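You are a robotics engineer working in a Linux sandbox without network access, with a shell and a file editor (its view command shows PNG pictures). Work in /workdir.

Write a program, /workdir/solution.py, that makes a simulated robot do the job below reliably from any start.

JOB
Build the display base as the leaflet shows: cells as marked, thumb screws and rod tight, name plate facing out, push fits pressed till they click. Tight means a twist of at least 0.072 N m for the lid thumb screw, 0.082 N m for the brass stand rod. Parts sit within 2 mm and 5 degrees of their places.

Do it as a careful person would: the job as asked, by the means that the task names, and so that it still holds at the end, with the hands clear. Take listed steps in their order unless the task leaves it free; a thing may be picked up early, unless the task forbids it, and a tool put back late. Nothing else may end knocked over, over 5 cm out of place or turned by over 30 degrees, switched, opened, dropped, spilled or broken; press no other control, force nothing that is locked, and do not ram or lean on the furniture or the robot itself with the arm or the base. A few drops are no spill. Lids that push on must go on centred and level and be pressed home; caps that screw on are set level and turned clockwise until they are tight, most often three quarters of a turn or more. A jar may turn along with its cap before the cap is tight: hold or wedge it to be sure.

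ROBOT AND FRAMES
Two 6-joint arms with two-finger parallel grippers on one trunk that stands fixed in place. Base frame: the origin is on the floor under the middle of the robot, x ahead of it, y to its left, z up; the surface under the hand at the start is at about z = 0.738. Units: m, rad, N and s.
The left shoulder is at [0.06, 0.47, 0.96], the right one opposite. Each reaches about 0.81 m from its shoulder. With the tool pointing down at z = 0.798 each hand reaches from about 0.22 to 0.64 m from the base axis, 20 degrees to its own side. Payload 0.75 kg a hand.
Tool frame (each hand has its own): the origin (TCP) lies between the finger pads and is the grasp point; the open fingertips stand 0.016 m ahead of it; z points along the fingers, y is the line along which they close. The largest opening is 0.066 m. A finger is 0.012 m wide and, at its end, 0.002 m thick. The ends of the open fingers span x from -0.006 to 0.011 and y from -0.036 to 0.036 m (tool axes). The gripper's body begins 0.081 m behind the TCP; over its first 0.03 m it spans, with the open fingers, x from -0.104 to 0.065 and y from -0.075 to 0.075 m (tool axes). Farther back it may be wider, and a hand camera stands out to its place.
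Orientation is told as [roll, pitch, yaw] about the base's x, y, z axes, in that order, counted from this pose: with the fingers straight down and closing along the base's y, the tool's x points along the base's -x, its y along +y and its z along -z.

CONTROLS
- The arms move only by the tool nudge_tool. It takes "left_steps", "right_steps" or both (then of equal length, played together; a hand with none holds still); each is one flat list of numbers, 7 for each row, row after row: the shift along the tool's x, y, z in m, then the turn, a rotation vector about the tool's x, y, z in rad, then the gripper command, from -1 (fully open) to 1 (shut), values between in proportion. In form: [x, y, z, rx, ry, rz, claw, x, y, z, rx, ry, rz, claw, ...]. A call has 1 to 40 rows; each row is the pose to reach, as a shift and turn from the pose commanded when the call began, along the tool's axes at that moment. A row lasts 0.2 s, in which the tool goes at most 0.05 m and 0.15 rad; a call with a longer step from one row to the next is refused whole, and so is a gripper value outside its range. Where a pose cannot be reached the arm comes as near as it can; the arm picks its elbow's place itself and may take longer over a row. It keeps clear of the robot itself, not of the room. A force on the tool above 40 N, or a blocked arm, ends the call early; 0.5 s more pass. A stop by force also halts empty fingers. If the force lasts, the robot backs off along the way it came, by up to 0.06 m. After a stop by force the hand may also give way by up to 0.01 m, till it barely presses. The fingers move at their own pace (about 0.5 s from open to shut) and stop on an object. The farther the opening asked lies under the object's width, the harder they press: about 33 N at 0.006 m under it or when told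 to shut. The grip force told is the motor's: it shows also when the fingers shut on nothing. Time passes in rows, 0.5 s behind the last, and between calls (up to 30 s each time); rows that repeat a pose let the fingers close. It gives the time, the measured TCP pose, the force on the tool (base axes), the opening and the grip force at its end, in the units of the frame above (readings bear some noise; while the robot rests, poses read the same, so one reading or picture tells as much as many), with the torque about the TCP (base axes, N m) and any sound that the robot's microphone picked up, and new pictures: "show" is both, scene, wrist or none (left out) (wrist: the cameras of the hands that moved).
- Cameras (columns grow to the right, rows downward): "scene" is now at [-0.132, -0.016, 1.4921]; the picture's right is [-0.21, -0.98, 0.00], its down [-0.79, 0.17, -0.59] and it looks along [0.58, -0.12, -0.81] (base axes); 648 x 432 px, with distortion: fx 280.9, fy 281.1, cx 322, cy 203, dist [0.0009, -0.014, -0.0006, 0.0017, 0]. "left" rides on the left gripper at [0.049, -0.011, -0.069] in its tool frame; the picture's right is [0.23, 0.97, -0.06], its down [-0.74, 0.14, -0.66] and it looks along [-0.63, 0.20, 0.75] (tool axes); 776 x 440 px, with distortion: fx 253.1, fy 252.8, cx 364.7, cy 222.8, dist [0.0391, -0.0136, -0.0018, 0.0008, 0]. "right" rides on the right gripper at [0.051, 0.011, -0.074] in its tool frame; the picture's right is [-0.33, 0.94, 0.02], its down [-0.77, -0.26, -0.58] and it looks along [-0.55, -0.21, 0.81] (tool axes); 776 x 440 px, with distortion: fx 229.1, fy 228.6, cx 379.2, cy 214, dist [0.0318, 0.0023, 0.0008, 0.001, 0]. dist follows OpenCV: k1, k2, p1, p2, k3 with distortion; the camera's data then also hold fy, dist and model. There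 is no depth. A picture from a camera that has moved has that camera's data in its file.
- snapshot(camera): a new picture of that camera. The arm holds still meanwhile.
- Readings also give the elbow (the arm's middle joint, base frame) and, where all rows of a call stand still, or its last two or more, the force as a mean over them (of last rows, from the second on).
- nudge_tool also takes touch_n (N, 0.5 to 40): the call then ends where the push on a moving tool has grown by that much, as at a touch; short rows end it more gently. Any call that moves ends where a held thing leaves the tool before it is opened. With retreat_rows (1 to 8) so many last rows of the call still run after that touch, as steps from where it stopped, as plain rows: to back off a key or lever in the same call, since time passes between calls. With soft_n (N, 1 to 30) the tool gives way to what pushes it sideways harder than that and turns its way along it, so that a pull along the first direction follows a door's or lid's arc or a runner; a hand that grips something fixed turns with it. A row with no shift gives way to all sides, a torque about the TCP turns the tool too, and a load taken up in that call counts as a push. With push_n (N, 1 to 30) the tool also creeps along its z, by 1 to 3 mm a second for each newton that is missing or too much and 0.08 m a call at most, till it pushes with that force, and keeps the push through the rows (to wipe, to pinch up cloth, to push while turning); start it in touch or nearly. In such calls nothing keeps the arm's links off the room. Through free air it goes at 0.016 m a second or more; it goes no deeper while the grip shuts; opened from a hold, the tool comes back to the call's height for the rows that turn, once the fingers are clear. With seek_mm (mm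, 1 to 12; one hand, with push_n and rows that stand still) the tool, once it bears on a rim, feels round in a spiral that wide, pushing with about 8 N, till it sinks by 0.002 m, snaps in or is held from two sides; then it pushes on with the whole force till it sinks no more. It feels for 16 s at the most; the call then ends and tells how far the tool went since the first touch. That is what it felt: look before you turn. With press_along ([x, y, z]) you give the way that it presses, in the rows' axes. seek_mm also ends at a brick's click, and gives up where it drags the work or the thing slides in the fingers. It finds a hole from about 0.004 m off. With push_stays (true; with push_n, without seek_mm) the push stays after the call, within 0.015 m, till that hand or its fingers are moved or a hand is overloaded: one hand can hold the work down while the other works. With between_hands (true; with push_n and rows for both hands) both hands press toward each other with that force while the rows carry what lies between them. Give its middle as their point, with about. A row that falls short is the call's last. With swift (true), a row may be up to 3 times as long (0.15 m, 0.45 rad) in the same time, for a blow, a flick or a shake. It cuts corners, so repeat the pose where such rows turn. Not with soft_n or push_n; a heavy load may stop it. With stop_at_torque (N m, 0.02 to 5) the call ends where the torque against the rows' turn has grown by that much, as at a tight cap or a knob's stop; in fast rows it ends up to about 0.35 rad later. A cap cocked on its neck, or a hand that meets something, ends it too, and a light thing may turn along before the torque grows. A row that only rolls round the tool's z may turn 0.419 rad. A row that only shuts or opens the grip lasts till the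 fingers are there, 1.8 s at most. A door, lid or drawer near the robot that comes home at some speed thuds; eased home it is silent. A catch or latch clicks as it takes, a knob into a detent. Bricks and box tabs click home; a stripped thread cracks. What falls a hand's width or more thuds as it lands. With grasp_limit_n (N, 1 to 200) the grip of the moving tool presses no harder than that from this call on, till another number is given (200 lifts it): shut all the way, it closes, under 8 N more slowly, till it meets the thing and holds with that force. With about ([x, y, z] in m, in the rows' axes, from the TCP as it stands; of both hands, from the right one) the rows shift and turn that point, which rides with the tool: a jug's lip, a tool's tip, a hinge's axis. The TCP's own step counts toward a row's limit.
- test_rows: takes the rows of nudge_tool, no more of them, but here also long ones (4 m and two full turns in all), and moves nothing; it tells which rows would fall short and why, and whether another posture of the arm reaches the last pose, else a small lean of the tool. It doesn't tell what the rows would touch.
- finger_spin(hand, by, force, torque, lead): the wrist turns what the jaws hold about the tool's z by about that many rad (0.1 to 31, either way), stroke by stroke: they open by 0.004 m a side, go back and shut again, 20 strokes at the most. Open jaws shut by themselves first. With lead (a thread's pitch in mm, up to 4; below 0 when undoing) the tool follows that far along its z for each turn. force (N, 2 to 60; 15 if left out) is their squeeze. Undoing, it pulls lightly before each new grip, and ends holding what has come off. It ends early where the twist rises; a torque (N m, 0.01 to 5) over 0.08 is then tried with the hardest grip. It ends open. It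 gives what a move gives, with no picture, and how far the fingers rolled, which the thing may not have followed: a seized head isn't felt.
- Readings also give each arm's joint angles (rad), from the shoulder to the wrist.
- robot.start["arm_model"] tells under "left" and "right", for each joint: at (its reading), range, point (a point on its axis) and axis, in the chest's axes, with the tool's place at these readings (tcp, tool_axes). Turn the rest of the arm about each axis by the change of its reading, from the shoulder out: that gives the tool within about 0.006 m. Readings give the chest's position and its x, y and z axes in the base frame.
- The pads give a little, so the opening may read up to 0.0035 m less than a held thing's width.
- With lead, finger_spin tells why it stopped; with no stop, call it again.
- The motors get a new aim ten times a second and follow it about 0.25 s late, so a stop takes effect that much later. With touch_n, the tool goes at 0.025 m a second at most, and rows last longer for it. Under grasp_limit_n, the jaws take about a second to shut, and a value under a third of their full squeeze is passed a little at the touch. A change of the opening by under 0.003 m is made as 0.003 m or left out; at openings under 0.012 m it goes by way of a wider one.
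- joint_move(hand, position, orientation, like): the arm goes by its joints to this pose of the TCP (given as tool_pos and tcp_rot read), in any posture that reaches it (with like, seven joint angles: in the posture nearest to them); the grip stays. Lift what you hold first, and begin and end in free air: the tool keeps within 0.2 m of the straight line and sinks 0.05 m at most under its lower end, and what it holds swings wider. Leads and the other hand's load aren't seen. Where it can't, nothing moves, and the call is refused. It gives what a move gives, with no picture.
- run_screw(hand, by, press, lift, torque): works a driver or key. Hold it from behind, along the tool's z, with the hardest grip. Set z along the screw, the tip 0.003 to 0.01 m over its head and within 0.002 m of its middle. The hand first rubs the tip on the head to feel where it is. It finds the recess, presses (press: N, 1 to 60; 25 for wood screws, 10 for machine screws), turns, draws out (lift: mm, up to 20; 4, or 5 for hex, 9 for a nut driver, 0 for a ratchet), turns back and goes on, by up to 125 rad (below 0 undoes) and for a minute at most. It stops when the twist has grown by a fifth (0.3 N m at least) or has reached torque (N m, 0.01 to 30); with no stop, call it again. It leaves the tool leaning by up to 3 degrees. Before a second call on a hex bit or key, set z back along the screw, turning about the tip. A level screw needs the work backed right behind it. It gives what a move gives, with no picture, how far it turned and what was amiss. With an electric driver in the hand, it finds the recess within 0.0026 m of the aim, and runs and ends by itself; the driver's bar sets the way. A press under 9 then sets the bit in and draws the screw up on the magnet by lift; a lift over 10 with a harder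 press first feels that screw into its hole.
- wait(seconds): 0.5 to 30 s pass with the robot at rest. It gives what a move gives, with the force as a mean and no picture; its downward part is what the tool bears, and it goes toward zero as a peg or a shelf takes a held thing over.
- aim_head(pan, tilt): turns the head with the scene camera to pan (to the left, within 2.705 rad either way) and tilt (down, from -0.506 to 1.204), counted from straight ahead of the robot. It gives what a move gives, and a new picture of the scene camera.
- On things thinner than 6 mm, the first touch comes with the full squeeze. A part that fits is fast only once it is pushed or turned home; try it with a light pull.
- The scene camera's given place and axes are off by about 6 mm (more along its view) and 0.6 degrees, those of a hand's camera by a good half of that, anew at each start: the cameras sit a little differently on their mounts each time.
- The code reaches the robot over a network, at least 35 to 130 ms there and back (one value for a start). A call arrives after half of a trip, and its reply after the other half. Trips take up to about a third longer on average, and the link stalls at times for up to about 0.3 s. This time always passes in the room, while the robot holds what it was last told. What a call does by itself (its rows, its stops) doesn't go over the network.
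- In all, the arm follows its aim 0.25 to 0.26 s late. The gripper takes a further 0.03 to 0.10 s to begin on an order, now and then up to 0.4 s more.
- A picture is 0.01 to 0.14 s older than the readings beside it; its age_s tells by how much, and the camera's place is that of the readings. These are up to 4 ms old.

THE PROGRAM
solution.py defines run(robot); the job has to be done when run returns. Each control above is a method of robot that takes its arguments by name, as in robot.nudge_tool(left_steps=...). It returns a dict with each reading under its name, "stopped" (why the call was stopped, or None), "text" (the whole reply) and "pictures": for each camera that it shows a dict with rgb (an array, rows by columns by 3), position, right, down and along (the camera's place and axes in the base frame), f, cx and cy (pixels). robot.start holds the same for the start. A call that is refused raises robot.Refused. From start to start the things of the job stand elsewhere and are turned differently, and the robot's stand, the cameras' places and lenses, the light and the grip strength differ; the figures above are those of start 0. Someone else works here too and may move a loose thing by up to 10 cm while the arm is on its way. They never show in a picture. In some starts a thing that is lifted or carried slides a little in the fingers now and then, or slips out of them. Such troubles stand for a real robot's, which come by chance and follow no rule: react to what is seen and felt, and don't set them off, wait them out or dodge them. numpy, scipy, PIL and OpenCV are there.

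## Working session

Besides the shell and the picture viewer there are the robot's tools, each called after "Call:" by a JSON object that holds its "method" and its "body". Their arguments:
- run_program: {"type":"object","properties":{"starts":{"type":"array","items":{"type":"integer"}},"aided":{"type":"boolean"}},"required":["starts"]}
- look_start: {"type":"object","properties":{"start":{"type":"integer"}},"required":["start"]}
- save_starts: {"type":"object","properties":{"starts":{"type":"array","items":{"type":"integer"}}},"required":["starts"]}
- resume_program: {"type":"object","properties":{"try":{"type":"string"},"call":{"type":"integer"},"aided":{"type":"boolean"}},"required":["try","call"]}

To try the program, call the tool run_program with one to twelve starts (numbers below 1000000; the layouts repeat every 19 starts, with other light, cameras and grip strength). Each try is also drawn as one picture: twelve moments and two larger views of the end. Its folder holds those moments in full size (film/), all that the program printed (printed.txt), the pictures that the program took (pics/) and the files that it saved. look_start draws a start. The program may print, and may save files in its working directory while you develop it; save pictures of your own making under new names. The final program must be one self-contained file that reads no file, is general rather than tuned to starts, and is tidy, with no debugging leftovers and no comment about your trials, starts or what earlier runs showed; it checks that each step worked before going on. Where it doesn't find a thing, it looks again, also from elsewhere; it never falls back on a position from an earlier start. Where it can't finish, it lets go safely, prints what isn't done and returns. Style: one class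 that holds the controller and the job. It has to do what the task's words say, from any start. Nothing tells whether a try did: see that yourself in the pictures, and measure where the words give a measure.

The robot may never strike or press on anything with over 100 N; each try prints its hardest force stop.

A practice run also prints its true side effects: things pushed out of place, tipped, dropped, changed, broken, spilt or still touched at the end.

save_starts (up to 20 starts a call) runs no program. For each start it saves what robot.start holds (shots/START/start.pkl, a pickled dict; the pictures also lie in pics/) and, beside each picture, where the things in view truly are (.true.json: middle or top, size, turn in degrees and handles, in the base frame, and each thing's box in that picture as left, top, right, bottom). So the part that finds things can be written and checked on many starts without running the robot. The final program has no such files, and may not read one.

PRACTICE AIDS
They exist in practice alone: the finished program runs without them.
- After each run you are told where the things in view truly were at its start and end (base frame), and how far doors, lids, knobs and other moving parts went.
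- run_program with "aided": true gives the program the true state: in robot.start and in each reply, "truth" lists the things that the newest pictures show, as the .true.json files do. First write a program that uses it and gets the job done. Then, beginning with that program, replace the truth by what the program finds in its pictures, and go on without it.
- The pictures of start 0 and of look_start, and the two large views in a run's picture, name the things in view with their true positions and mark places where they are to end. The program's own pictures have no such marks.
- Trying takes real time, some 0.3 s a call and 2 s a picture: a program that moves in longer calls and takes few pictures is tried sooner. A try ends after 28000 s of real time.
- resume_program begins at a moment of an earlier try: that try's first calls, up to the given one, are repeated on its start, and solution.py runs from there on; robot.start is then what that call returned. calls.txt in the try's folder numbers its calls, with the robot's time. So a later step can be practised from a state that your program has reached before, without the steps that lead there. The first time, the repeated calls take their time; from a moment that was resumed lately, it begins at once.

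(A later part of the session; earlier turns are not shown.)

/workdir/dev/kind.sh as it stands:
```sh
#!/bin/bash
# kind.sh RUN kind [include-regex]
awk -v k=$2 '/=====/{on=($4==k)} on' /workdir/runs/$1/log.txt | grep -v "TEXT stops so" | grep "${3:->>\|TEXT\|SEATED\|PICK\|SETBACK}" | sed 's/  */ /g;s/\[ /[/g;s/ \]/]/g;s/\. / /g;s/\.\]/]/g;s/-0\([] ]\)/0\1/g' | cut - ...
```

```bash
cd /workdir; for s in 20 22 27 29 30; do echo == $s; dev/kind.sh 034_start$s rod '=====\|rub\|wiggle\|lowered\|SEATED\|SETBACK\|PICK' 110 | sed -E 's/(\[-?[0-9.]+ -?[0-9.]+ -?[0-9.]+) [-0-9. ]+\] w [0-9.]+ F.*/\1]/' | paste -sd' ' | sed 's/>> //g'; done; for s in 19 20 22 27 29 30 34; do echo == $s; dev/kind.sh 034_start$s screw 'rub\|wiggle\|lowered\|SEATED\|SETBACK\|PICK' 100 | sed -E 's/(\[-?[0-9.]+ -?[0-9.]+ -?[0-9.]+) [-0-9. ]+\] w [0-9.]+ F.*/\1]/; s/^\[[0-9]+\] >> rub 2//' | paste -sd' ' | sed 's/>> //g; s/PICK/\nPICK/g'; done
```

```text
== 20
[490] ===== 5 rod t 2016 sim 1129 [490] PICK rod left cost 1.4 True [0 0 49.3] 9.0 tilt [-45, -45] at [-329.6 23.4 0.4] [512] rub 2 [3.6 -1.1 24.8] [513] rub 2 [-2.4 -2.3 18.3] [514] rub 2 [-3.5 -3.1 9.3] [515] lowered [0.1 -2 8.8] [516] wiggle 4 [-4.6 -4.3 -0.2] [521] SEATED True [-0.1 0.1 6.4] tilt 0.1 TRUE [0 0 94] yaw 85.0 tilt 0 box [0.474, -0.117] -84.0 [575] SETBACK the right arm was stopped: stopped in row 25 (right hand): the held thing left the tool; the com [583] SEATED True [-0.3 0.3 -1.6] tilt 0.1 TRUE [0 0 88] yaw -151.0 tilt 0 box [0.48, -0.11] -84.0
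== 22
[353] ===== 5 rod t 1423 sim 780 [353] PICK rod left cost 2.33 True [0 0 47.6] 9.0 tilt [-52, -52] at [-328.6 48.1 1.8] [372] rub 2 [-8.1 11.2 16.9] [373] rub 2 [-8.8 11.1 11.9] [374] lowered [-6.2 12.9 12] [375] wiggle 4 [-7.9 11.8 11.4] [380] SEATED False [-0.1 0.2 22.6] tilt 2.3 TRUE [-36 -7 42] yaw -155.0 tilt 85 box [0.436, -0.175] -90.0 [380] SETBACK the rod does not sit in its place place<build [388] SEATED False [-1 0 1.3] tilt 3.9 TRUE [-36 -7 42] yaw -155.0 tilt 85 box [0.436, -0.175] -90.0 [394] ===== 5 rod t 1590 sim 888 [394] PICK rod right cost 2.92 True [0 0 47.6] 3.5 tilt [10, -75] at [11 29.9 25.5] [411] rub 2 [-0.1 2.4 14.1] [414] lowered [0.1 1.9 4.9] [419] SEATED True [-0.4 0.3 6.6] tilt 1.5 TRUE [0 0 90] yaw 7.0 tilt 0 box [0.436, -0.175] -90.0
== 27
[720] ===== 10 rod t 2588 sim 1635 [720] PICK rod right cost 2.11 True [0 0 46.7] 9.0 tilt [-52, -52] at [-321 45.3 1.5] [739] rub 2 [2.3 2.2 23] [740] rub 2 [1.8 2.4 22.5] [741] rub 2 [1.9 3.8 21.8] [742] wiggle 4 [3.8 2.5 21] [743] lowered [3.3 3.1 20.7] [751] rub 2 [-1 0.8 22.5] [752] rub 2 [2.6 2.9 17.7] [753] rub 2 [3 2.8 12.2] [756] lowered [2.8 3.6 2.5] [761] SEATED True [0.1 0 6.6] tilt 0.7 TRUE [0 0 89] yaw 156.0 tilt 0 box [0.435, -0.18] -90.0
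== 29
[361] ===== 5 rod t 1411 sim 782 [361] PICK rod left cost 1.92 True [0 0 46.8] 9.0 tilt [-52, -52] at [-323.5 46.8 1.2] [382] rub 2 [-1.7 -0.1 13.7] [383] rub 2 [-2.7 -2.2 5.4] [384] lowered [0.1 -0.2 5.3] [389] SEATED True [0 0 5.5] tilt 0.6 TRUE [0 0 89] yaw -15.0 tilt 0 box [0.47, -0.141] -88.0
== 30
[467] ===== 5 rod t 1914 sim 1108 [467] PICK rod left cost 0.71 True [0 0 46.5] 9.0 tilt [-30, -30] at [-323 45.4 0.1] [485] rub 2 [2.1 0.7 22] [486] rub 2 [-1.7 -1.5 15.7] [487] rub 2 [-3.1 -3 5.2] [488] lowered [-1.6 -1.4 5] [493] SEATED True [-0.1 0 4.5] tilt 0.3 TRUE [0 0 89] yaw 27.0 tilt 0 box [0.426, -0.105] -98.0
== 19
[318] 
PICK screw right cost 1.95 True [0 0 19.6] 3.5 tilt [38, -52] at [257.1 -68.2 7.7]  [0.7 0.1 11.4]  [-1.6 -1.9 10.4]  [-2.5 -0.1 10.7] [337] wiggle 4 [-3.5 -2 9.5] [338] lowered [-4.2 0 9.4]  [-3.7 -1.1 12]  [-2.9 -0.4 11.8]  [-1.5 0.1 11.8]  [0.2 0.6 11.7]  [1.2 0.3 11.8]  [2.3 0.3 11.5]  [4 1.6 10.1] [353] wiggle 4 [6 2.3 8.4] [354] lowered [6.8 2.9 6.4] [355] wiggle 4 [8 2.4 2.5] [360] SEATED False [-0.3 0.4 17.5] tilt 2.2 TRUE [115.8 20 6] yaw -98.0 tilt 70 box [0.484, -0.093]  [360] SETBACK the screw does not sit in its place place<build [367] SEATED False [0.1 0 0.8] tilt 13.3 TRUE [115.8 20 6] yaw -98.0 tilt 70 box [0.484, -0.093] -88 [373] 
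PICK screw right cost 1.99 False [0 0 19.6] 3.5 tilt [6, -5] at [111.5 4.1 3.3] [389] 
PICK screw right cost 1.33 True [0 0 19.6] 3.5 tilt [40, -30] at [-113.3 -121.4 0.1]  [-2.8 2.2 11.7]  [-1.5 5.2 11.5]  [-2.1 5.2 11.7] [412] wiggle 4 [-2.5 4.2 11.9]  [0.9 0.7 10.1]  [1.3 -0.1 7.3] [423] lowered [0.4 0.8 3.9] [428] SEATED True [-0.1 0.1 4.9] tilt 0.4 TRUE [80.1 0.2 36] yaw -10.0 tilt 0 box [0.484, -0.094] -8 [428] 
PICK screw right cost 2.14 False [0 0 16.6] 3.0 tilt [-1, 20] at [170.2 -112.7 7.6] [430] 
PICK screw right cost 2.81 False [0 0 3.9] 1.5 tilt [-8, 12] at [181.1 -113.3 7.3] [446] 
PICK screw left cost 1.16 True [0 0 19.6] 3.5 tilt [40, -30] at [-94.5 -119.4 3.7]  [0.3 1.7 11.5]  [2 -0.1 9.3]  [0.6 0.3 5.3] [467] lowered [0.3 0.5 3.4] [472] SEATED True [0 0.1 4.3] tilt 1.0 TRUE [-80.1 -0.2 36] yaw 119.0 tilt 0 box [0.484, -0.094] -88
== 20
[67] 
PICK screw right cost 1.84 False [0 0 19.7] 5.0 tilt [14, -5] at [125.2 -87.8 8] [83] 
PICK screw right cost 1.31 True [0 0 19.7] 3.5 tilt [40, -30] at [-119.4 -96.4 0.2]  [0.2 1.6 11.5]  [-3.3 1.9 9.7]  [-2.8 0.7 6.3] [103] lowered [-2.6 0.7 2.8] [108] SEATED True [-0.1 -0.1 5.1] tilt 2.0 TRUE [80.2 0.4 36] yaw -89.0 tilt 0 box [0.481, -0.117] - [108] 
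PICK screw left cost 1.85 False [0 0 19.7] 5.0 tilt [-7, 12] at [-147.7 -16.9 8] [126] 
PICK screw left cost 1.03 True [0 0 19.7] 3.5 tilt [40, -30] at [-109.7 -114.7 1.9]  [-1.6 -1.1 10.8]  [-3.2 0 11.1] [146] wiggle 4 [-6.8 -0.1 7.2] [147] lowered [-3 2.7 6.3] [148] wiggle 4 [-4.1 0.1 1.6] [153] SEATED True [-0.1 0 0.2] tilt 6.1 TRUE [-93.3 -1.5 37] yaw 89.0 tilt 56 box [0.481, -0.117] -8 [203] SETBACK the right arm was stopped: stopped in row 23 (right hand): the held thing left the too [211] SEATED False [-0.2 -0.3 0.6] tilt 18.2 TRUE [-189.3 37 6] yaw 79.0 tilt 70 box [0.48, -0.117]  [218] 
PICK screw left cost 1.88 False [0 0 19.7] 5.0 tilt [-3, 5] at [-180.4 45 3.5] [236] 
PICK screw right cost 1.0 True [0 0 19.7] 3.5 tilt [48, -22] at [-118 -92.7 2.8]  [1.3 -2.4 4.8]  [-0.4 -1.4 4.6] [254] lowered [-0.5 -1.2 4.5] [255] wiggle 4 [0.3 -3.3 4.4] [260] SEATED True [0 0 4.2] tilt 1.7 TRUE [-81.2 0.7 36] yaw 32.0 tilt 0 box [0.479, -0.118] -86.0 [329] SETBACK the right arm was stopped: stopped in row 2 (right hand): the held thing left the tool [337] SEATED True [0 0 2.5] tilt 0.7 TRUE [-81.2 -0.8 33] yaw 90.0 tilt 0 box [0.479, -0.117] -87.0
== 22
[65] 
PICK screw right cost 1.87 True [0 0 19] 3.5 tilt [44, -45] at [191.3 -143.1 7.3]  [-2 0.7 12.5]  [0.9 1.9 9.7]  [1.2 -0.1 4.8] [84] lowered [1.2 0.3 4.7] [85] wiggle 4 [1 0.2 4.7] [90] SEATED True [0.7 -0.4 4.7] tilt 2.4 TRUE [78 0 36] yaw 164.0 tilt 0 box [0.44, -0.172] -90.0 [90] 
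PICK screw right cost 2.39 False [0 0 21.9] 1.5 tilt [0, 20] at [120.7 -105.3 7.7] [108] 
PICK screw right cost 1.17 True [0 0 19] 3.5 tilt [40, -30] at [-133.1 -118.9 3.7]  [-0.4 0.7 11.3]  [-0.9 -0.4 7.6]  [-0.4 -0.6 4.5] [127] lowered [-1 0.2 4.2] [132] SEATED True [0 0.1 4.6] tilt 0.4 TRUE [-77 1.3 36] yaw -113.0 tilt 0 box [0.439, -0.172] -89.0
== 27
[268] 
PICK screw right cost 2.19 False [0 0 15.9] 3.0 tilt [-13, 5] at [-179 -16.7 7.5] [284] 
PICK screw right cost 1.23 True [0 0 18.7] 3.5 tilt [40, -30] at [-131.1 -121.2 1.9]  [-0.4 4.2 11.3]  [-4.3 1.4 8.9]  [-3.8 2 5.9] [305] lowered [-3.9 2.4 5.6] [306] wiggle 4 [-0.5 2 4.6] [311] SEATED False [0.2 0.4 -1.3] tilt 20.2 TRUE [102 -2 11] yaw -171.0 tilt 180 box [0.438, -0.18]  [311] SETBACK the screw does not sit in its place place<build [318] SEATED False [0.4 -0.2 6.1] tilt 16.5 TRUE [102 -2 11] yaw -171.0 tilt 180 box [0.438, -0.18]  [342] 
PICK screw right cost 2.32 False [0 0 15.9] 3.0 tilt [-8, 12] at [177.3 -95.7 7.8] [358] 
PICK screw right cost 1.59 True [0 0 18.7] 3.5 tilt [40, -30] at [-128.8 -120.8 0.2]  [0.3 3.6 11.2]  [-3 1.4 8]  [-2.3 1.1 3.2] [379] lowered [-2.4 1.3 3.1] [384] SEATED True [-0.4 -0.4 5] tilt 2.7 TRUE [76 -0.3 35] yaw -88.0 tilt 0 box [0.438, -0.18] -89.0 [384] 
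PICK screw right cost 2.68 False [0 0 3.7] 1.5 tilt [-22, -2] at [190.7 -94.1 7.4] [386] SETBACK the screw is not where it was recognise<pick<fetch<place<build [395] SETBACK no screw is found that a hand can take fetch<place<build [422] SETBACK no screw is found that a hand can take fetch<place<build
== 29
[63] 
PICK screw right cost 1.85 True [0 0 18.7] 3.5 tilt [45, -45] at [217.9 -142.2 7.9]  [-1.8 1.4 11.3]  [-1.7 1.6 9.9]  [-1.5 0 6.8] [83] lowered [-1.4 0.2 6.7] [84] wiggle 4 [0.1 -1.1 4.5] [89] SEATED True [-0.1 0 4.3] tilt 2.1 TRUE [77.1 0.3 35] yaw -77.0 tilt 0 box [0.472, -0.137] -88.0 [89] 
PICK screw right cost 2.01 False [0 0 18.7] 5.0 tilt [0, 20] at [337.5 19.9 7.1] [106] 
PICK screw right cost 1.29 True [0 0 18.7] 3.5 tilt [40, -30] at [-110.6 -112 1]  [3.5 2.8 11.7]  [2.4 2.9 11.3]  [0.8 2.9 11.4]  [-1.8 0.6 7.8]  [-1.6 -0.7 2.6] [130] lowered [-2.2 -0.2 2.3] [135] SEATED True [-0.1 -0.1 3.2] tilt 3.7 TRUE [-76.1 -0.3 35] yaw -107.0 tilt 0 box [0.472, -0.137
== 30
[88] 
PICK screw right cost 2.16 True [0 0 18.6] 3.5 tilt [30, -60] at [242.8 -67.4 7.7]  [0.7 2.9 11.2]  [-0.2 1.7 11.2]  [-0.6 -0.5 8.8]  [-1 -1.4 4] [111] lowered [-1.5 -1.7 3.3] [116] SEATED True [0 0 4.3] tilt 1.3 TRUE [76.3 -0.3 35] yaw -25.0 tilt 0 box [0.438, -0.09] -95.0 [116] 
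PICK screw right cost 2.15 False [0 0 15.8] 3.0 tilt [0, 20] at [165.7 -133.7 7.3] [132] 
PICK screw left cost 1.17 True [0 0 18.6] 3.5 tilt [40, -30] at [-67.6 -124.8 3.1]  [-0.3 -0.9 3.5]  [1.2 -2.7 0.7] [151] lowered [1.4 -2.5 0.3] [156] SEATED True [0 0 3] tilt 3.3 TRUE [-76.2 0.7 35] yaw 109.0 tilt 0 box [0.436, -0.089] -94.0
== 34
[96] 
PICK screw right cost 2.07 False [0 0 18.6] 3.5 tilt [22, 2] at [227.5 -88.1 7] [113] 
PICK screw right cost 1.02 True [0 0 18.6] 3.5 tilt [47, -22] at [-12.6 -111.3 2.5] [115] 
PICK screw right cost 2.14 True [0 0 18.6] 3.5 tilt [50, -38] at [-13.1 -110.6 5.9]  [-3.9 -2.2 11.3]  [-4.5 1.1 8.3]  [-4.3 1.3 6.4] [136] lowered [-4.5 1.9 5.4] [137] wiggle 4 [-0.9 -1.3 3] [142] SEATED True [-0.1 -0.1 4.6] tilt 2.0 TRUE [76.4 -1.3 34] yaw -124.0 tilt 0 box [0.521, -0.021] [142] 
PICK screw right cost 2.48 False [0 0 15.8] 1.5 tilt [8, -12] at [106.5 14.6 7.8] [158] 
PICK screw left cost 1.18 True [0 0 18.6] 3.5 tilt [40, -30] at [-4.8 -119.4 3] [169] SETBACK the left arm was stopped: stopped in row 13 (left hand): the held thing left the tool; [179] 
PICK screw left cost 2.02 False [0 0 18.6] 3.5 tilt [15, -5] at [-32.5 -199.5 -1.5] [195] 
PICK screw left cost 1.03 True [0 0 18.6] 3.5 tilt [47, -22] at [-13.9 -110.7 2.2]  [-1.4 -1.1 5.1] [213] lowered [-1.1 -0.7 4.6] [214] wiggle 4 [-1.6 -2 4.4] [219] SEATED True [0.2 0.2 5.9] tilt 3.2 TRUE [-76.2 -0.6 34] yaw 150.0 tilt 0 box [0.52, -0.021] -9 [258] SETBACK the right arm was stopped: stopped in row 23 (right hand): the held thing left the too [266] SEATED True [0 0.1 3.1] tilt 0.8 TRUE [76.3 1 31] yaw 163.0 tilt 0 box [0.52, -0.016] -96.0
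```

```bash
cd /workdir; export OMP_NUM_THREADS=1 OPENBLAS_NUM_THREADS=1; cat dev/sv.py; for s in 19 22 27 29; do dev/kind.sh 034_start$s rod 'held rod' 30 | paste -sd' '; dev/kind.sh 034_start$s screw 'held screw' 22 | paste -sd' '; done
```

```text
"""sv.py RUN half-mm calls... : crops round the fingertips, bare and with the believed edges"""
import sys;sys.path.insert(0,'/workdir/dev')
from off import *
half=float(sys.argv[2])*MM;A=[];B=[]
for n in sys.argv[3:]:
    run=sys.argv[1]
    if ':' in n: r,n=n.split(':');run=run+'_start'+r
    n=max(k for k in (int(os.path.basename(f)[:4]) for f in glob.glob(f'/workdir/runs/{run}/v/*.pkl')) if k<=int(n))
    v=seen(run,n);c=apply(v.tool,TIP);size=min(330,1500//min(len(sys.argv)-3,6))
    for t in v.things:
        if t.held and t.kind=='rod': c=t.pose[:3,3]
    A.append(crop(v,c,half,size=size,gamma=.75,label=run[9:]+':'+str(n)));B.append(crop(v,c,half,[(t.model,t.pose) for t in v.things],size=size,gamma=.75))
show(A if os.environ.get('BARE') else A+B,min(len(A),6))
[765] held rod 0.86 166 [-0.4  [767] held rod 0.88 163 [0.3 - [770] held rod 0.84 161 [0 0.1
[327] held screw 0.92  [329] held screw 0.83  [331] held screw 0.70  [341] held screw 0.73  [382] held screw 0.82  [384] held screw 0.83  [400] held screw 0.89  [402] held screw 0.88  [404] held screw 0.82  [415] held screw 0.79  [439] held screw 0.70  [441] held screw 0.75  [455] held screw 0.86  [457] held screw 0.89  [459] held screw 0.85 
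[363] held rod 0.85 214 [-0.4  [365] held rod 0.83 213 [-0.2  [367] held rod 0.84 211 [0.1 0 [404] held rod 0.85 233 [-0.6  [406] held rod 0.72 225 [2.4 0 [408] held rod 0.79 224 [3.2 0
[74] held screw 0.88 1 [76] held screw 0.85 1 [78] held screw 0.84 1 [101] held screw 0.80  [103] held screw 0.85  [116] held screw 0.84  [118] held screw 0.90  [121] held screw 0.79 
[730] held rod 0.84 203 [-0.1  [732] held rod 0.84 201 [0.2 0 [734] held rod 0.92 200 [0.3 0 [746] held rod 0.87 199 [-2.3 
[277] held screw 0.80  [279] held screw 0.80  [294] held screw 0.91  [296] held screw 0.84  [298] held screw 0.87  [351] held screw 0.89  [353] held screw 0.82  [369] held screw 0.88  [371] held screw 0.78  [373] held screw 0.84 
[372] held rod 0.75 106 [0 -0. [374] held rod 0.79 104 [1.4 - [377] held rod 0.92 106 [-0.9 
[72] held screw 0.86 1 [74] held screw 0.74 1 [76] held screw 0.72 1 [98] held screw 0.79 1 [100] held screw 0.81  [116] held screw 0.93  [118] held screw 0.88  [120] held screw 0.75 
```

```bash
cd /workdir; cat src/d_vision.py; cat dev/off.py
```

```text
# ---------------------------------------------------------------- fitting models to pictures

def make_view(picture):
    """A picture freed of its distortion, with its lens, the camera's pose and the things that cover part of it."""
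    K = np.array([[picture["f"], 0, picture["cx"]], [0, picture.get("fy", picture["f"]), picture["cy"]], [0, 0, 1]])
    rgb = np.asarray(picture["rgb"], np.float32)
    rows, columns = rgb.shape[:2]
    u, v = cv2.initUndistortRectifyMap(K, np.array(picture.get("dist", np.zeros(5)), float), None, K,
                                       (columns, rows), cv2.CV_32FC1)
    valid = (u > 2) & (u < columns - 3) & (v > 2) & (v < rows - 3)
    valid[[0, 1, -2, -1]] = valid[:, [0, 1, -2, -1]] = False
    axes = Rotation.from_matrix(np.c_[picture["right"], picture["down"], picture["along"]]).as_matrix()
    rgb = cv2.GaussianBlur(cv2.remap(rgb, u, v, cv2.INTER_LINEAR, borderMode=cv2.BORDER_REPLICATE), (0, 0), 0.6)
    return Record(rgb=rgb, log=np.log(rgb + 12), valid=valid, f=np.diag(K)[:2], centre=K[:2, 2],
                  pose=pose(axes, picture["position"]), cover=[], shows_box=False)


def project(view, points):
    seen = apply(inv(view.pose), points)
    return seen[..., :2] / np.maximum(seen[..., 2:], 1e-4) * view.f + view.centre


def rays_through(view, pixels):
    flat = (np.asarray(pixels, float) - view.centre) / view.f
    return unit(np.concatenate([flat, np.ones_like(flat[..., :1])], -1)) @ view.pose[:3, :3].T


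def at_pixels(image, pixels):
    rows, columns = image.shape[:2]
    index = (np.clip(pixels[..., 1] + 0.5, 0, rows - 1).astype(np.int32) * columns
             + np.clip(pixels[..., 0] + 0.5, 0, columns - 1).astype(np.int32))
    return image.reshape(rows * columns, *image.shape[2:]).take(index, axis=0)


def between_pixels(image, pixels):
    return cv2.remap(image, pixels.astype(np.float32), None, cv2.INTER_LINEAR, borderMode=cv2.BORDER_REPLICATE)


def subset(record, chosen):
    return Record(**{name: value[chosen] for name, value in vars(record).items()})


def visible_edges(view, things, others=(), spacing=5.0):
    """Points on those edges of the things that the camera should see, with the change of colour across each."""
    eye, pixel = view.pose[:3, 3], 1 / view.f[0]
    parts = []
    for number, (model, T) in enumerate(things):
        points, tangents, shapes = outline(model, apply(inv(T), eye), spacing * pixel)
        parts.append((apply(T, points), tangents @ T[:3, :3].T, shapes, np.full(len(shapes), number)))
    e = Record(**dict(zip(("point", "tangent", "shape", "thing"), map(np.concatenate, zip(*parts)))))
    e.pixel = project(view, e.point)
    e = subset(e, at_pixels(view.valid, e.pixel))
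    ray, far = unit(e.point - eye), norm(e.point - eye)
    side = unit(np.cross(e.tangent, ray))
    along = unit(project(view, e.point + 1e-5 * e.tangent) - e.pixel)
    e.normal = along[:, ::-1] * (1, -1)
    gain = ((project(view, e.point + side * (far * pixel)[:, None]) - e.pixel) * e.normal).sum(1)
    offsets = np.array([-1.8, -0.25, 0.25, 1.8])[:, None, None] * side * (pixel / (gain + 1e-9))[:, None]
    hits = cast([*things, *others, *view.cover], eye, unit(ray + offsets).reshape(-1, 3))
    depth, stuff, face, thing, shape = (a.reshape(4, -1) for a in hits)
    slack = 0.3 * MM + 1.5 * far * pixel
    own = (thing == e.thing) & ((abs(depth - far) < slack) | (shape == e.shape))
    free = depth > far - np.array([8, 1, 1, 8])[:, None] * slack
    differs = (stuff[1] != stuff[2]) | (face[1] != face[2]) | (abs(depth[1] - depth[2]) > 3 * MM + 2 * slack)
    shown = own[1:3].any(0) & free[1:3].any(0) & (free | own).all(0) & differs
    e.alone = (stuff[0] == stuff[1]) & (stuff[2] == stuff[3]) & (face[0] == face[1]) & (face[2] == face[3])
    e.stuff = stuff[1:3].T
    change = TINTS[stuff[2]] - TINTS[stuff[1]]
    mirrors = (VARIETY[stuff, 0] >= 0.5) | ((stuff == STUFF["brass"]) & (face == 5))
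    known = ~mirrors[1:3].any(0) & (norm(change) > 0.75)
    e.change = unit(change) * known[:, None]
    masked = (stuff[1] == stuff[2]) & (stuff[0] != stuff[3])
    thin = (stuff[1] != stuff[2]) & (stuff[0] == stuff[3])
    return subset(e, shown & ~masked & ~thin)


def edge_strength(difference, change):
    """How much (0 to 1) steps in log colour look like the edges expected; change is zero where any step will do."""
    signed = np.einsum("...k,...k->...", difference, change)
    square = np.where(change.any(-1), np.maximum(signed, 0) ** 2 * 0.25,
                      np.einsum("...k,...k->...", difference, difference))
    return square / (square + np.float32(0.012))


def pixel_flow(view, points, pivot):
    """How the pixels of points move with a shift, and with a turn and a swelling about pivot: n by 2 by 7."""
    seen = apply(inv(view.pose), points)
    axes = view.pose[:3, :3].T
    shift = (axes[:2] - (seen[:, :2] / seen[:, 2:])[..., None] * axes[2]) * (view.f / seen[:, 2:])[..., None]
    return np.concatenate([shift, np.cross((points - pivot)[:, None], shift), shift @ (points - pivot)[..., None]], -1)


def rough_step(seen):
    """Searches the whole range of doubt for the best overlay; the flows are pixels for each standard deviation."""
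    random = np.random.default_rng(0)
    chosen = [random.permutation(len(flow))[:200 // len(seen)] for _, _, flow in seen]
    seen = [(view, subset(edges, some), flow[some]) for (view, edges, flow), some in zip(seen, chosen)]
    across = np.concatenate([np.einsum("nk,nkp->np", e.normal, flow) for _, e, flow in seen])
    power, axes = np.linalg.eigh(across.T @ across / len(across))
    pixels = np.sqrt(np.maximum(power, 1e-9))
    guesses = random.normal(size=(1200, len(power))) * 1.2
    guesses[0] = 0
    for width, keep in ((max(3.0, pixels.max() / 2.5), 40), (max(2.5, pixels.max() / 4), 25), (2.0, 12), (1.5, 1)):
        score = -0.003 * (guesses ** 2).sum(1)
        for view, e, flow in seen:
            spots = (e.pixel + (guesses @ flow.reshape(-1, len(power)).T).reshape(len(guesses), -1, 2)).astype(np.float32)
            arm = (width * e.normal).astype(np.float32)
            steps = (at_pixels(view.log, spots + arm) - at_pixels(view.log, spots - arm)) * np.float32(width ** -0.7)
            score += edge_strength(steps, e.change.astype(np.float32)).sum(1) / len(across)
        best = guesses[np.argsort(-score)[:keep]]
        jitter = (random.normal(size=(500, len(power))) * np.minimum(0.5 * width / pixels, 0.7)) @ axes.T
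        guesses = np.r_[best, best[random.integers(keep, size=500)] + jitter * random.uniform(0.2, 1, (500, 1))]
    return best[0]


def edge_candidates(view, edges, reach):
    """The three best edges within reach (pixels) across each edge point: their offsets and strengths."""
    ticks = np.arange(-reach - 2, reach + 3)
    line = edges.pixel[:, None] + ticks[:, None] * edges.normal[:, None]
    along = (edges.normal[:, ::-1] * (1, -1))[:, None]
    profile = sum(between_pixels(view.rgb, line + k * along) for k in (-1.3, 0, 1.3)) / 3 + 12
    slope = norm(profile[:, 2:] - profile[:, :-2])
    strength = edge_strength(np.log(profile[:, 3:-1] / profile[:, 1:-3]), edges.change[:, None])
    before, here, after = slope[:, :-2], slope[:, 1:-1], slope[:, 2:]
    strength *= (here >= before) & (here > after) & (here > 4)
    offset = ticks[2:-2] + np.clip(0.5 * (after - before) / np.maximum(2 * here - before - after, 1e-6), -0.5, 0.5)
    best = np.argsort(-strength, axis=1)[:, :3]
    return np.take_along_axis(offset, best, 1), np.take_along_axis(strength, best, 1)


def fit(views, things, others, pivot, doubt, spacing=4.0, search=True, swell=0.0):
    """Finds the common move of the things that lays their edges on those of the pictures.

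    The columns of doubt are the moves (shift, turn about pivot) of one standard deviation each; the search
    over their whole range uses the first five views. Things may look larger or smaller by the share swell
    without being taken for nearer or farther. Gives the move as a pose, the share of edges met, how closely
    they are met (0 to 1), their number and the covariance left.
    """
    size = doubt.shape[1] + 1
    state, weight = np.zeros(size), np.eye(size)
    result = Record(move=np.eye(4), share=0.0, closeness=0.0, count=0, covariance=doubt @ doubt.T)
    for reach, blurs in ((0, ()), (6, (3.0, 2.2, 1.6, 1.2)), (3, (1.2, 0.9, 0.7, 0.7)))[0 if search else 1:]:
        placed = [(model, result.move @ T) for model, T in things]
        seen = [(view, visible_edges(view, placed, others, spacing)) for view in (views if reach else views[:5])]
        seen = [(view, edges, pixel_flow(view, edges.point, apply(result.move, pivot)) @ block_diag(doubt, swell))
                for view, edges in seen if len(edges.pixel) >= 6]
        if not seen:
            result.share = result.closeness = 0.0
            return result
        if not reach:
            state = rough_step(seen)
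        else:
            rows = [(np.einsum("nk,nkp->np", edges.normal, flow), edges.alone, *edge_candidates(view, edges, reach))
                    for view, edges, flow in seen]
            across, alone, offsets, strengths = map(np.concatenate, zip(*rows))
            offsets += (across[:, :-1] @ state[:-1])[:, None]
            for blur in blurs:
                misses = offsets - (across @ state)[:, None]
                belief = strengths * np.exp(-0.5 * (misses / blur) ** 2)
                belief *= (np.where(alone, 1, 0.3) / (belief.sum(1) + 0.25) / (1.5 * blur) ** 2)[:, None]
                weight = (across.T * belief.sum(1)) @ across + np.eye(size)
                state = state + np.linalg.solve(weight, across.T @ (belief * misses).sum(1) - state)
            misses, clear = offsets - (across @ state)[:, None], np.minimum(2.5 * strengths, 1)
            result.share, result.count = (clear * (abs(misses) < 1.2)).max(1).mean(), len(misses)
            result.closeness = (clear * np.exp(-misses ** 2)).max(1).mean()
        result.move = stepped(pose(p=pivot), doubt @ state[:-1]) @ pose(p=-pivot)
    result.covariance = doubt @ np.linalg.inv(weight)[:-1, :-1] @ doubt.T
    return result


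def swell_of(model):
    """By what share blur and light may change a thing's apparent size."""
    return MM / norm(model.high - model.low)


def spread(shift, angle, axes=np.eye(3)):
    """Doubt of so many mm along and degrees about the given axes."""
    doubt = np.zeros((6, 6))
    doubt[:3, :3], doubt[3:, 3:] = axes[:3, :3] * np.multiply(shift, MM), axes[:3, :3] * np.multiply(angle, DEG)
    return doubt


"""offline helpers"""
import sys;sys.path.insert(0,'/workdir/dev');sys.path.insert(0,'/workdir')
from mock import *
from mont import mont
m=module()
globals().update({k:v for k,v in vars(m).items() if k[0]!='_'})
U=np.array([1e3,1e3,1e3,57.3,57.3,57.3])
def crop(v,c,half,things=(),others=(),size=300,gamma=1,label='',upright=True):
    """crop round the world point c, half in m"""
    u=project(v,c);h=half*v.f[0]/apply(inv(v.pose),c)[2];k=size/(2*h)
    d=unit(project(v,c+1e-3*UP)-u) if upright else np.array([0,1.])
    R=np.array([[-d[1],d[0]],[-d[0],-d[1]]])
    A=np.c_[k*R,size/2-k*R@u]
    im=cv2.warpAffine(v.rgb[...,::-1].astype(np.float32),A,(size,size),flags=cv2.INTER_CUBIC)
    im=(255*(im.clip(0,255)/255)**gamma).astype(np.uint8)
    if things:
        for p in visible_edges(v,things,others,max(1.2,6/k)).pixel@A[:,:2].T+A[:,2]: cv2.circle(im,tuple(int(round(x*8)) for x in p),5,(0,255,0),-1,cv2.LINE_AA,3)
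    cv2.putText(im,label,(3,13),0,.45,(0,255,255),1)
    return im
def show(ims,cols=4): mont(ims,'/workdir/tmp/a.png',cols,rot=False)
def centre(p): return apply(p.pose,(p.model.low+p.model.high)/2)
def near(V,c,n): return sorted([v for v in V if at_pixels(v.valid,project(v,c)) and cast(v.cover,v.pose[:3,3],unit(c-v.pose[:3,3])[None])[3][0]<0],key=lambda v:norm(v.pose[:3,3]-c))[:n]
def gt(st):
    b,V,P,s=layout(m,st)
    for p,(k,T) in zip(P,pickle.load(open('/workdir/tmp/gt.pkl','rb'))[0][st]): p.pose=T;p.relays=0
    return b,V,P
def state(run,n):
    b=Builder.__new__(Builder);d=pickle.load(open(f'/workdir/runs/{run}/state_{n}.pkl','rb'));d.pop('_truth');vars(b).update(d)
    bp,mp=b.box.pose,b.mat.pose;b.set_scale(b.scale);b.box.pose,b.mat.pose=bp,mp
    for p in b.parts: p.model=solid(PART_SHAPES[p.kind],b.scale);p.relays=getattr(p,"relays",0)
    return b
def seen(run,n):
    """a saved picture with the things as they were believed"""
    d=pickle.load(open(f'/workdir/runs/{run}/v/{n:04d}.pkl','rb'));v=Record(**d['view']);v.rgb=cv2.imread(f'/workdir/runs/{run}/v/{n:04d}.jpg')[...,::-1].astype(np.float32);v.log=np.log(v.rgb+12)
    v.valid=np.unpackbits(v.valid)[:v.rgb[...,0].size].reshape(v.rgb.shape[:2]).astype(bool);v.cover=fingers_at(v.tool,v.width);v.n=n
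    v.things=[Record(kind=k,pose=T,held=h,placed=pl,model=solid({'mat':mat_shapes,'box':box_shapes}.get(k,lambda:PART_SHAPES[k])(),d['scale'])) for k,T,h,pl in d['things']];return v
def searched(run,n):
    b=state(run,f's{n}');V=pickle.load(open(f'/workdir/runs/{run}/views_{n}.pkl','rb'))
    for v in V: v.rgb=v.rgb.astype(np.float32);v.log=np.log(v.rgb+12);v.arm=b.arms[v.arm]
    return b,V
```

```bash
cd /workdir; export OMP_NUM_THREADS=1 OPENBLAS_NUM_THREADS=1; python dev/sv.py 034 28 19:770 22:367 27:734 19:331 27:298 20:140
```

```text
(no output)
```

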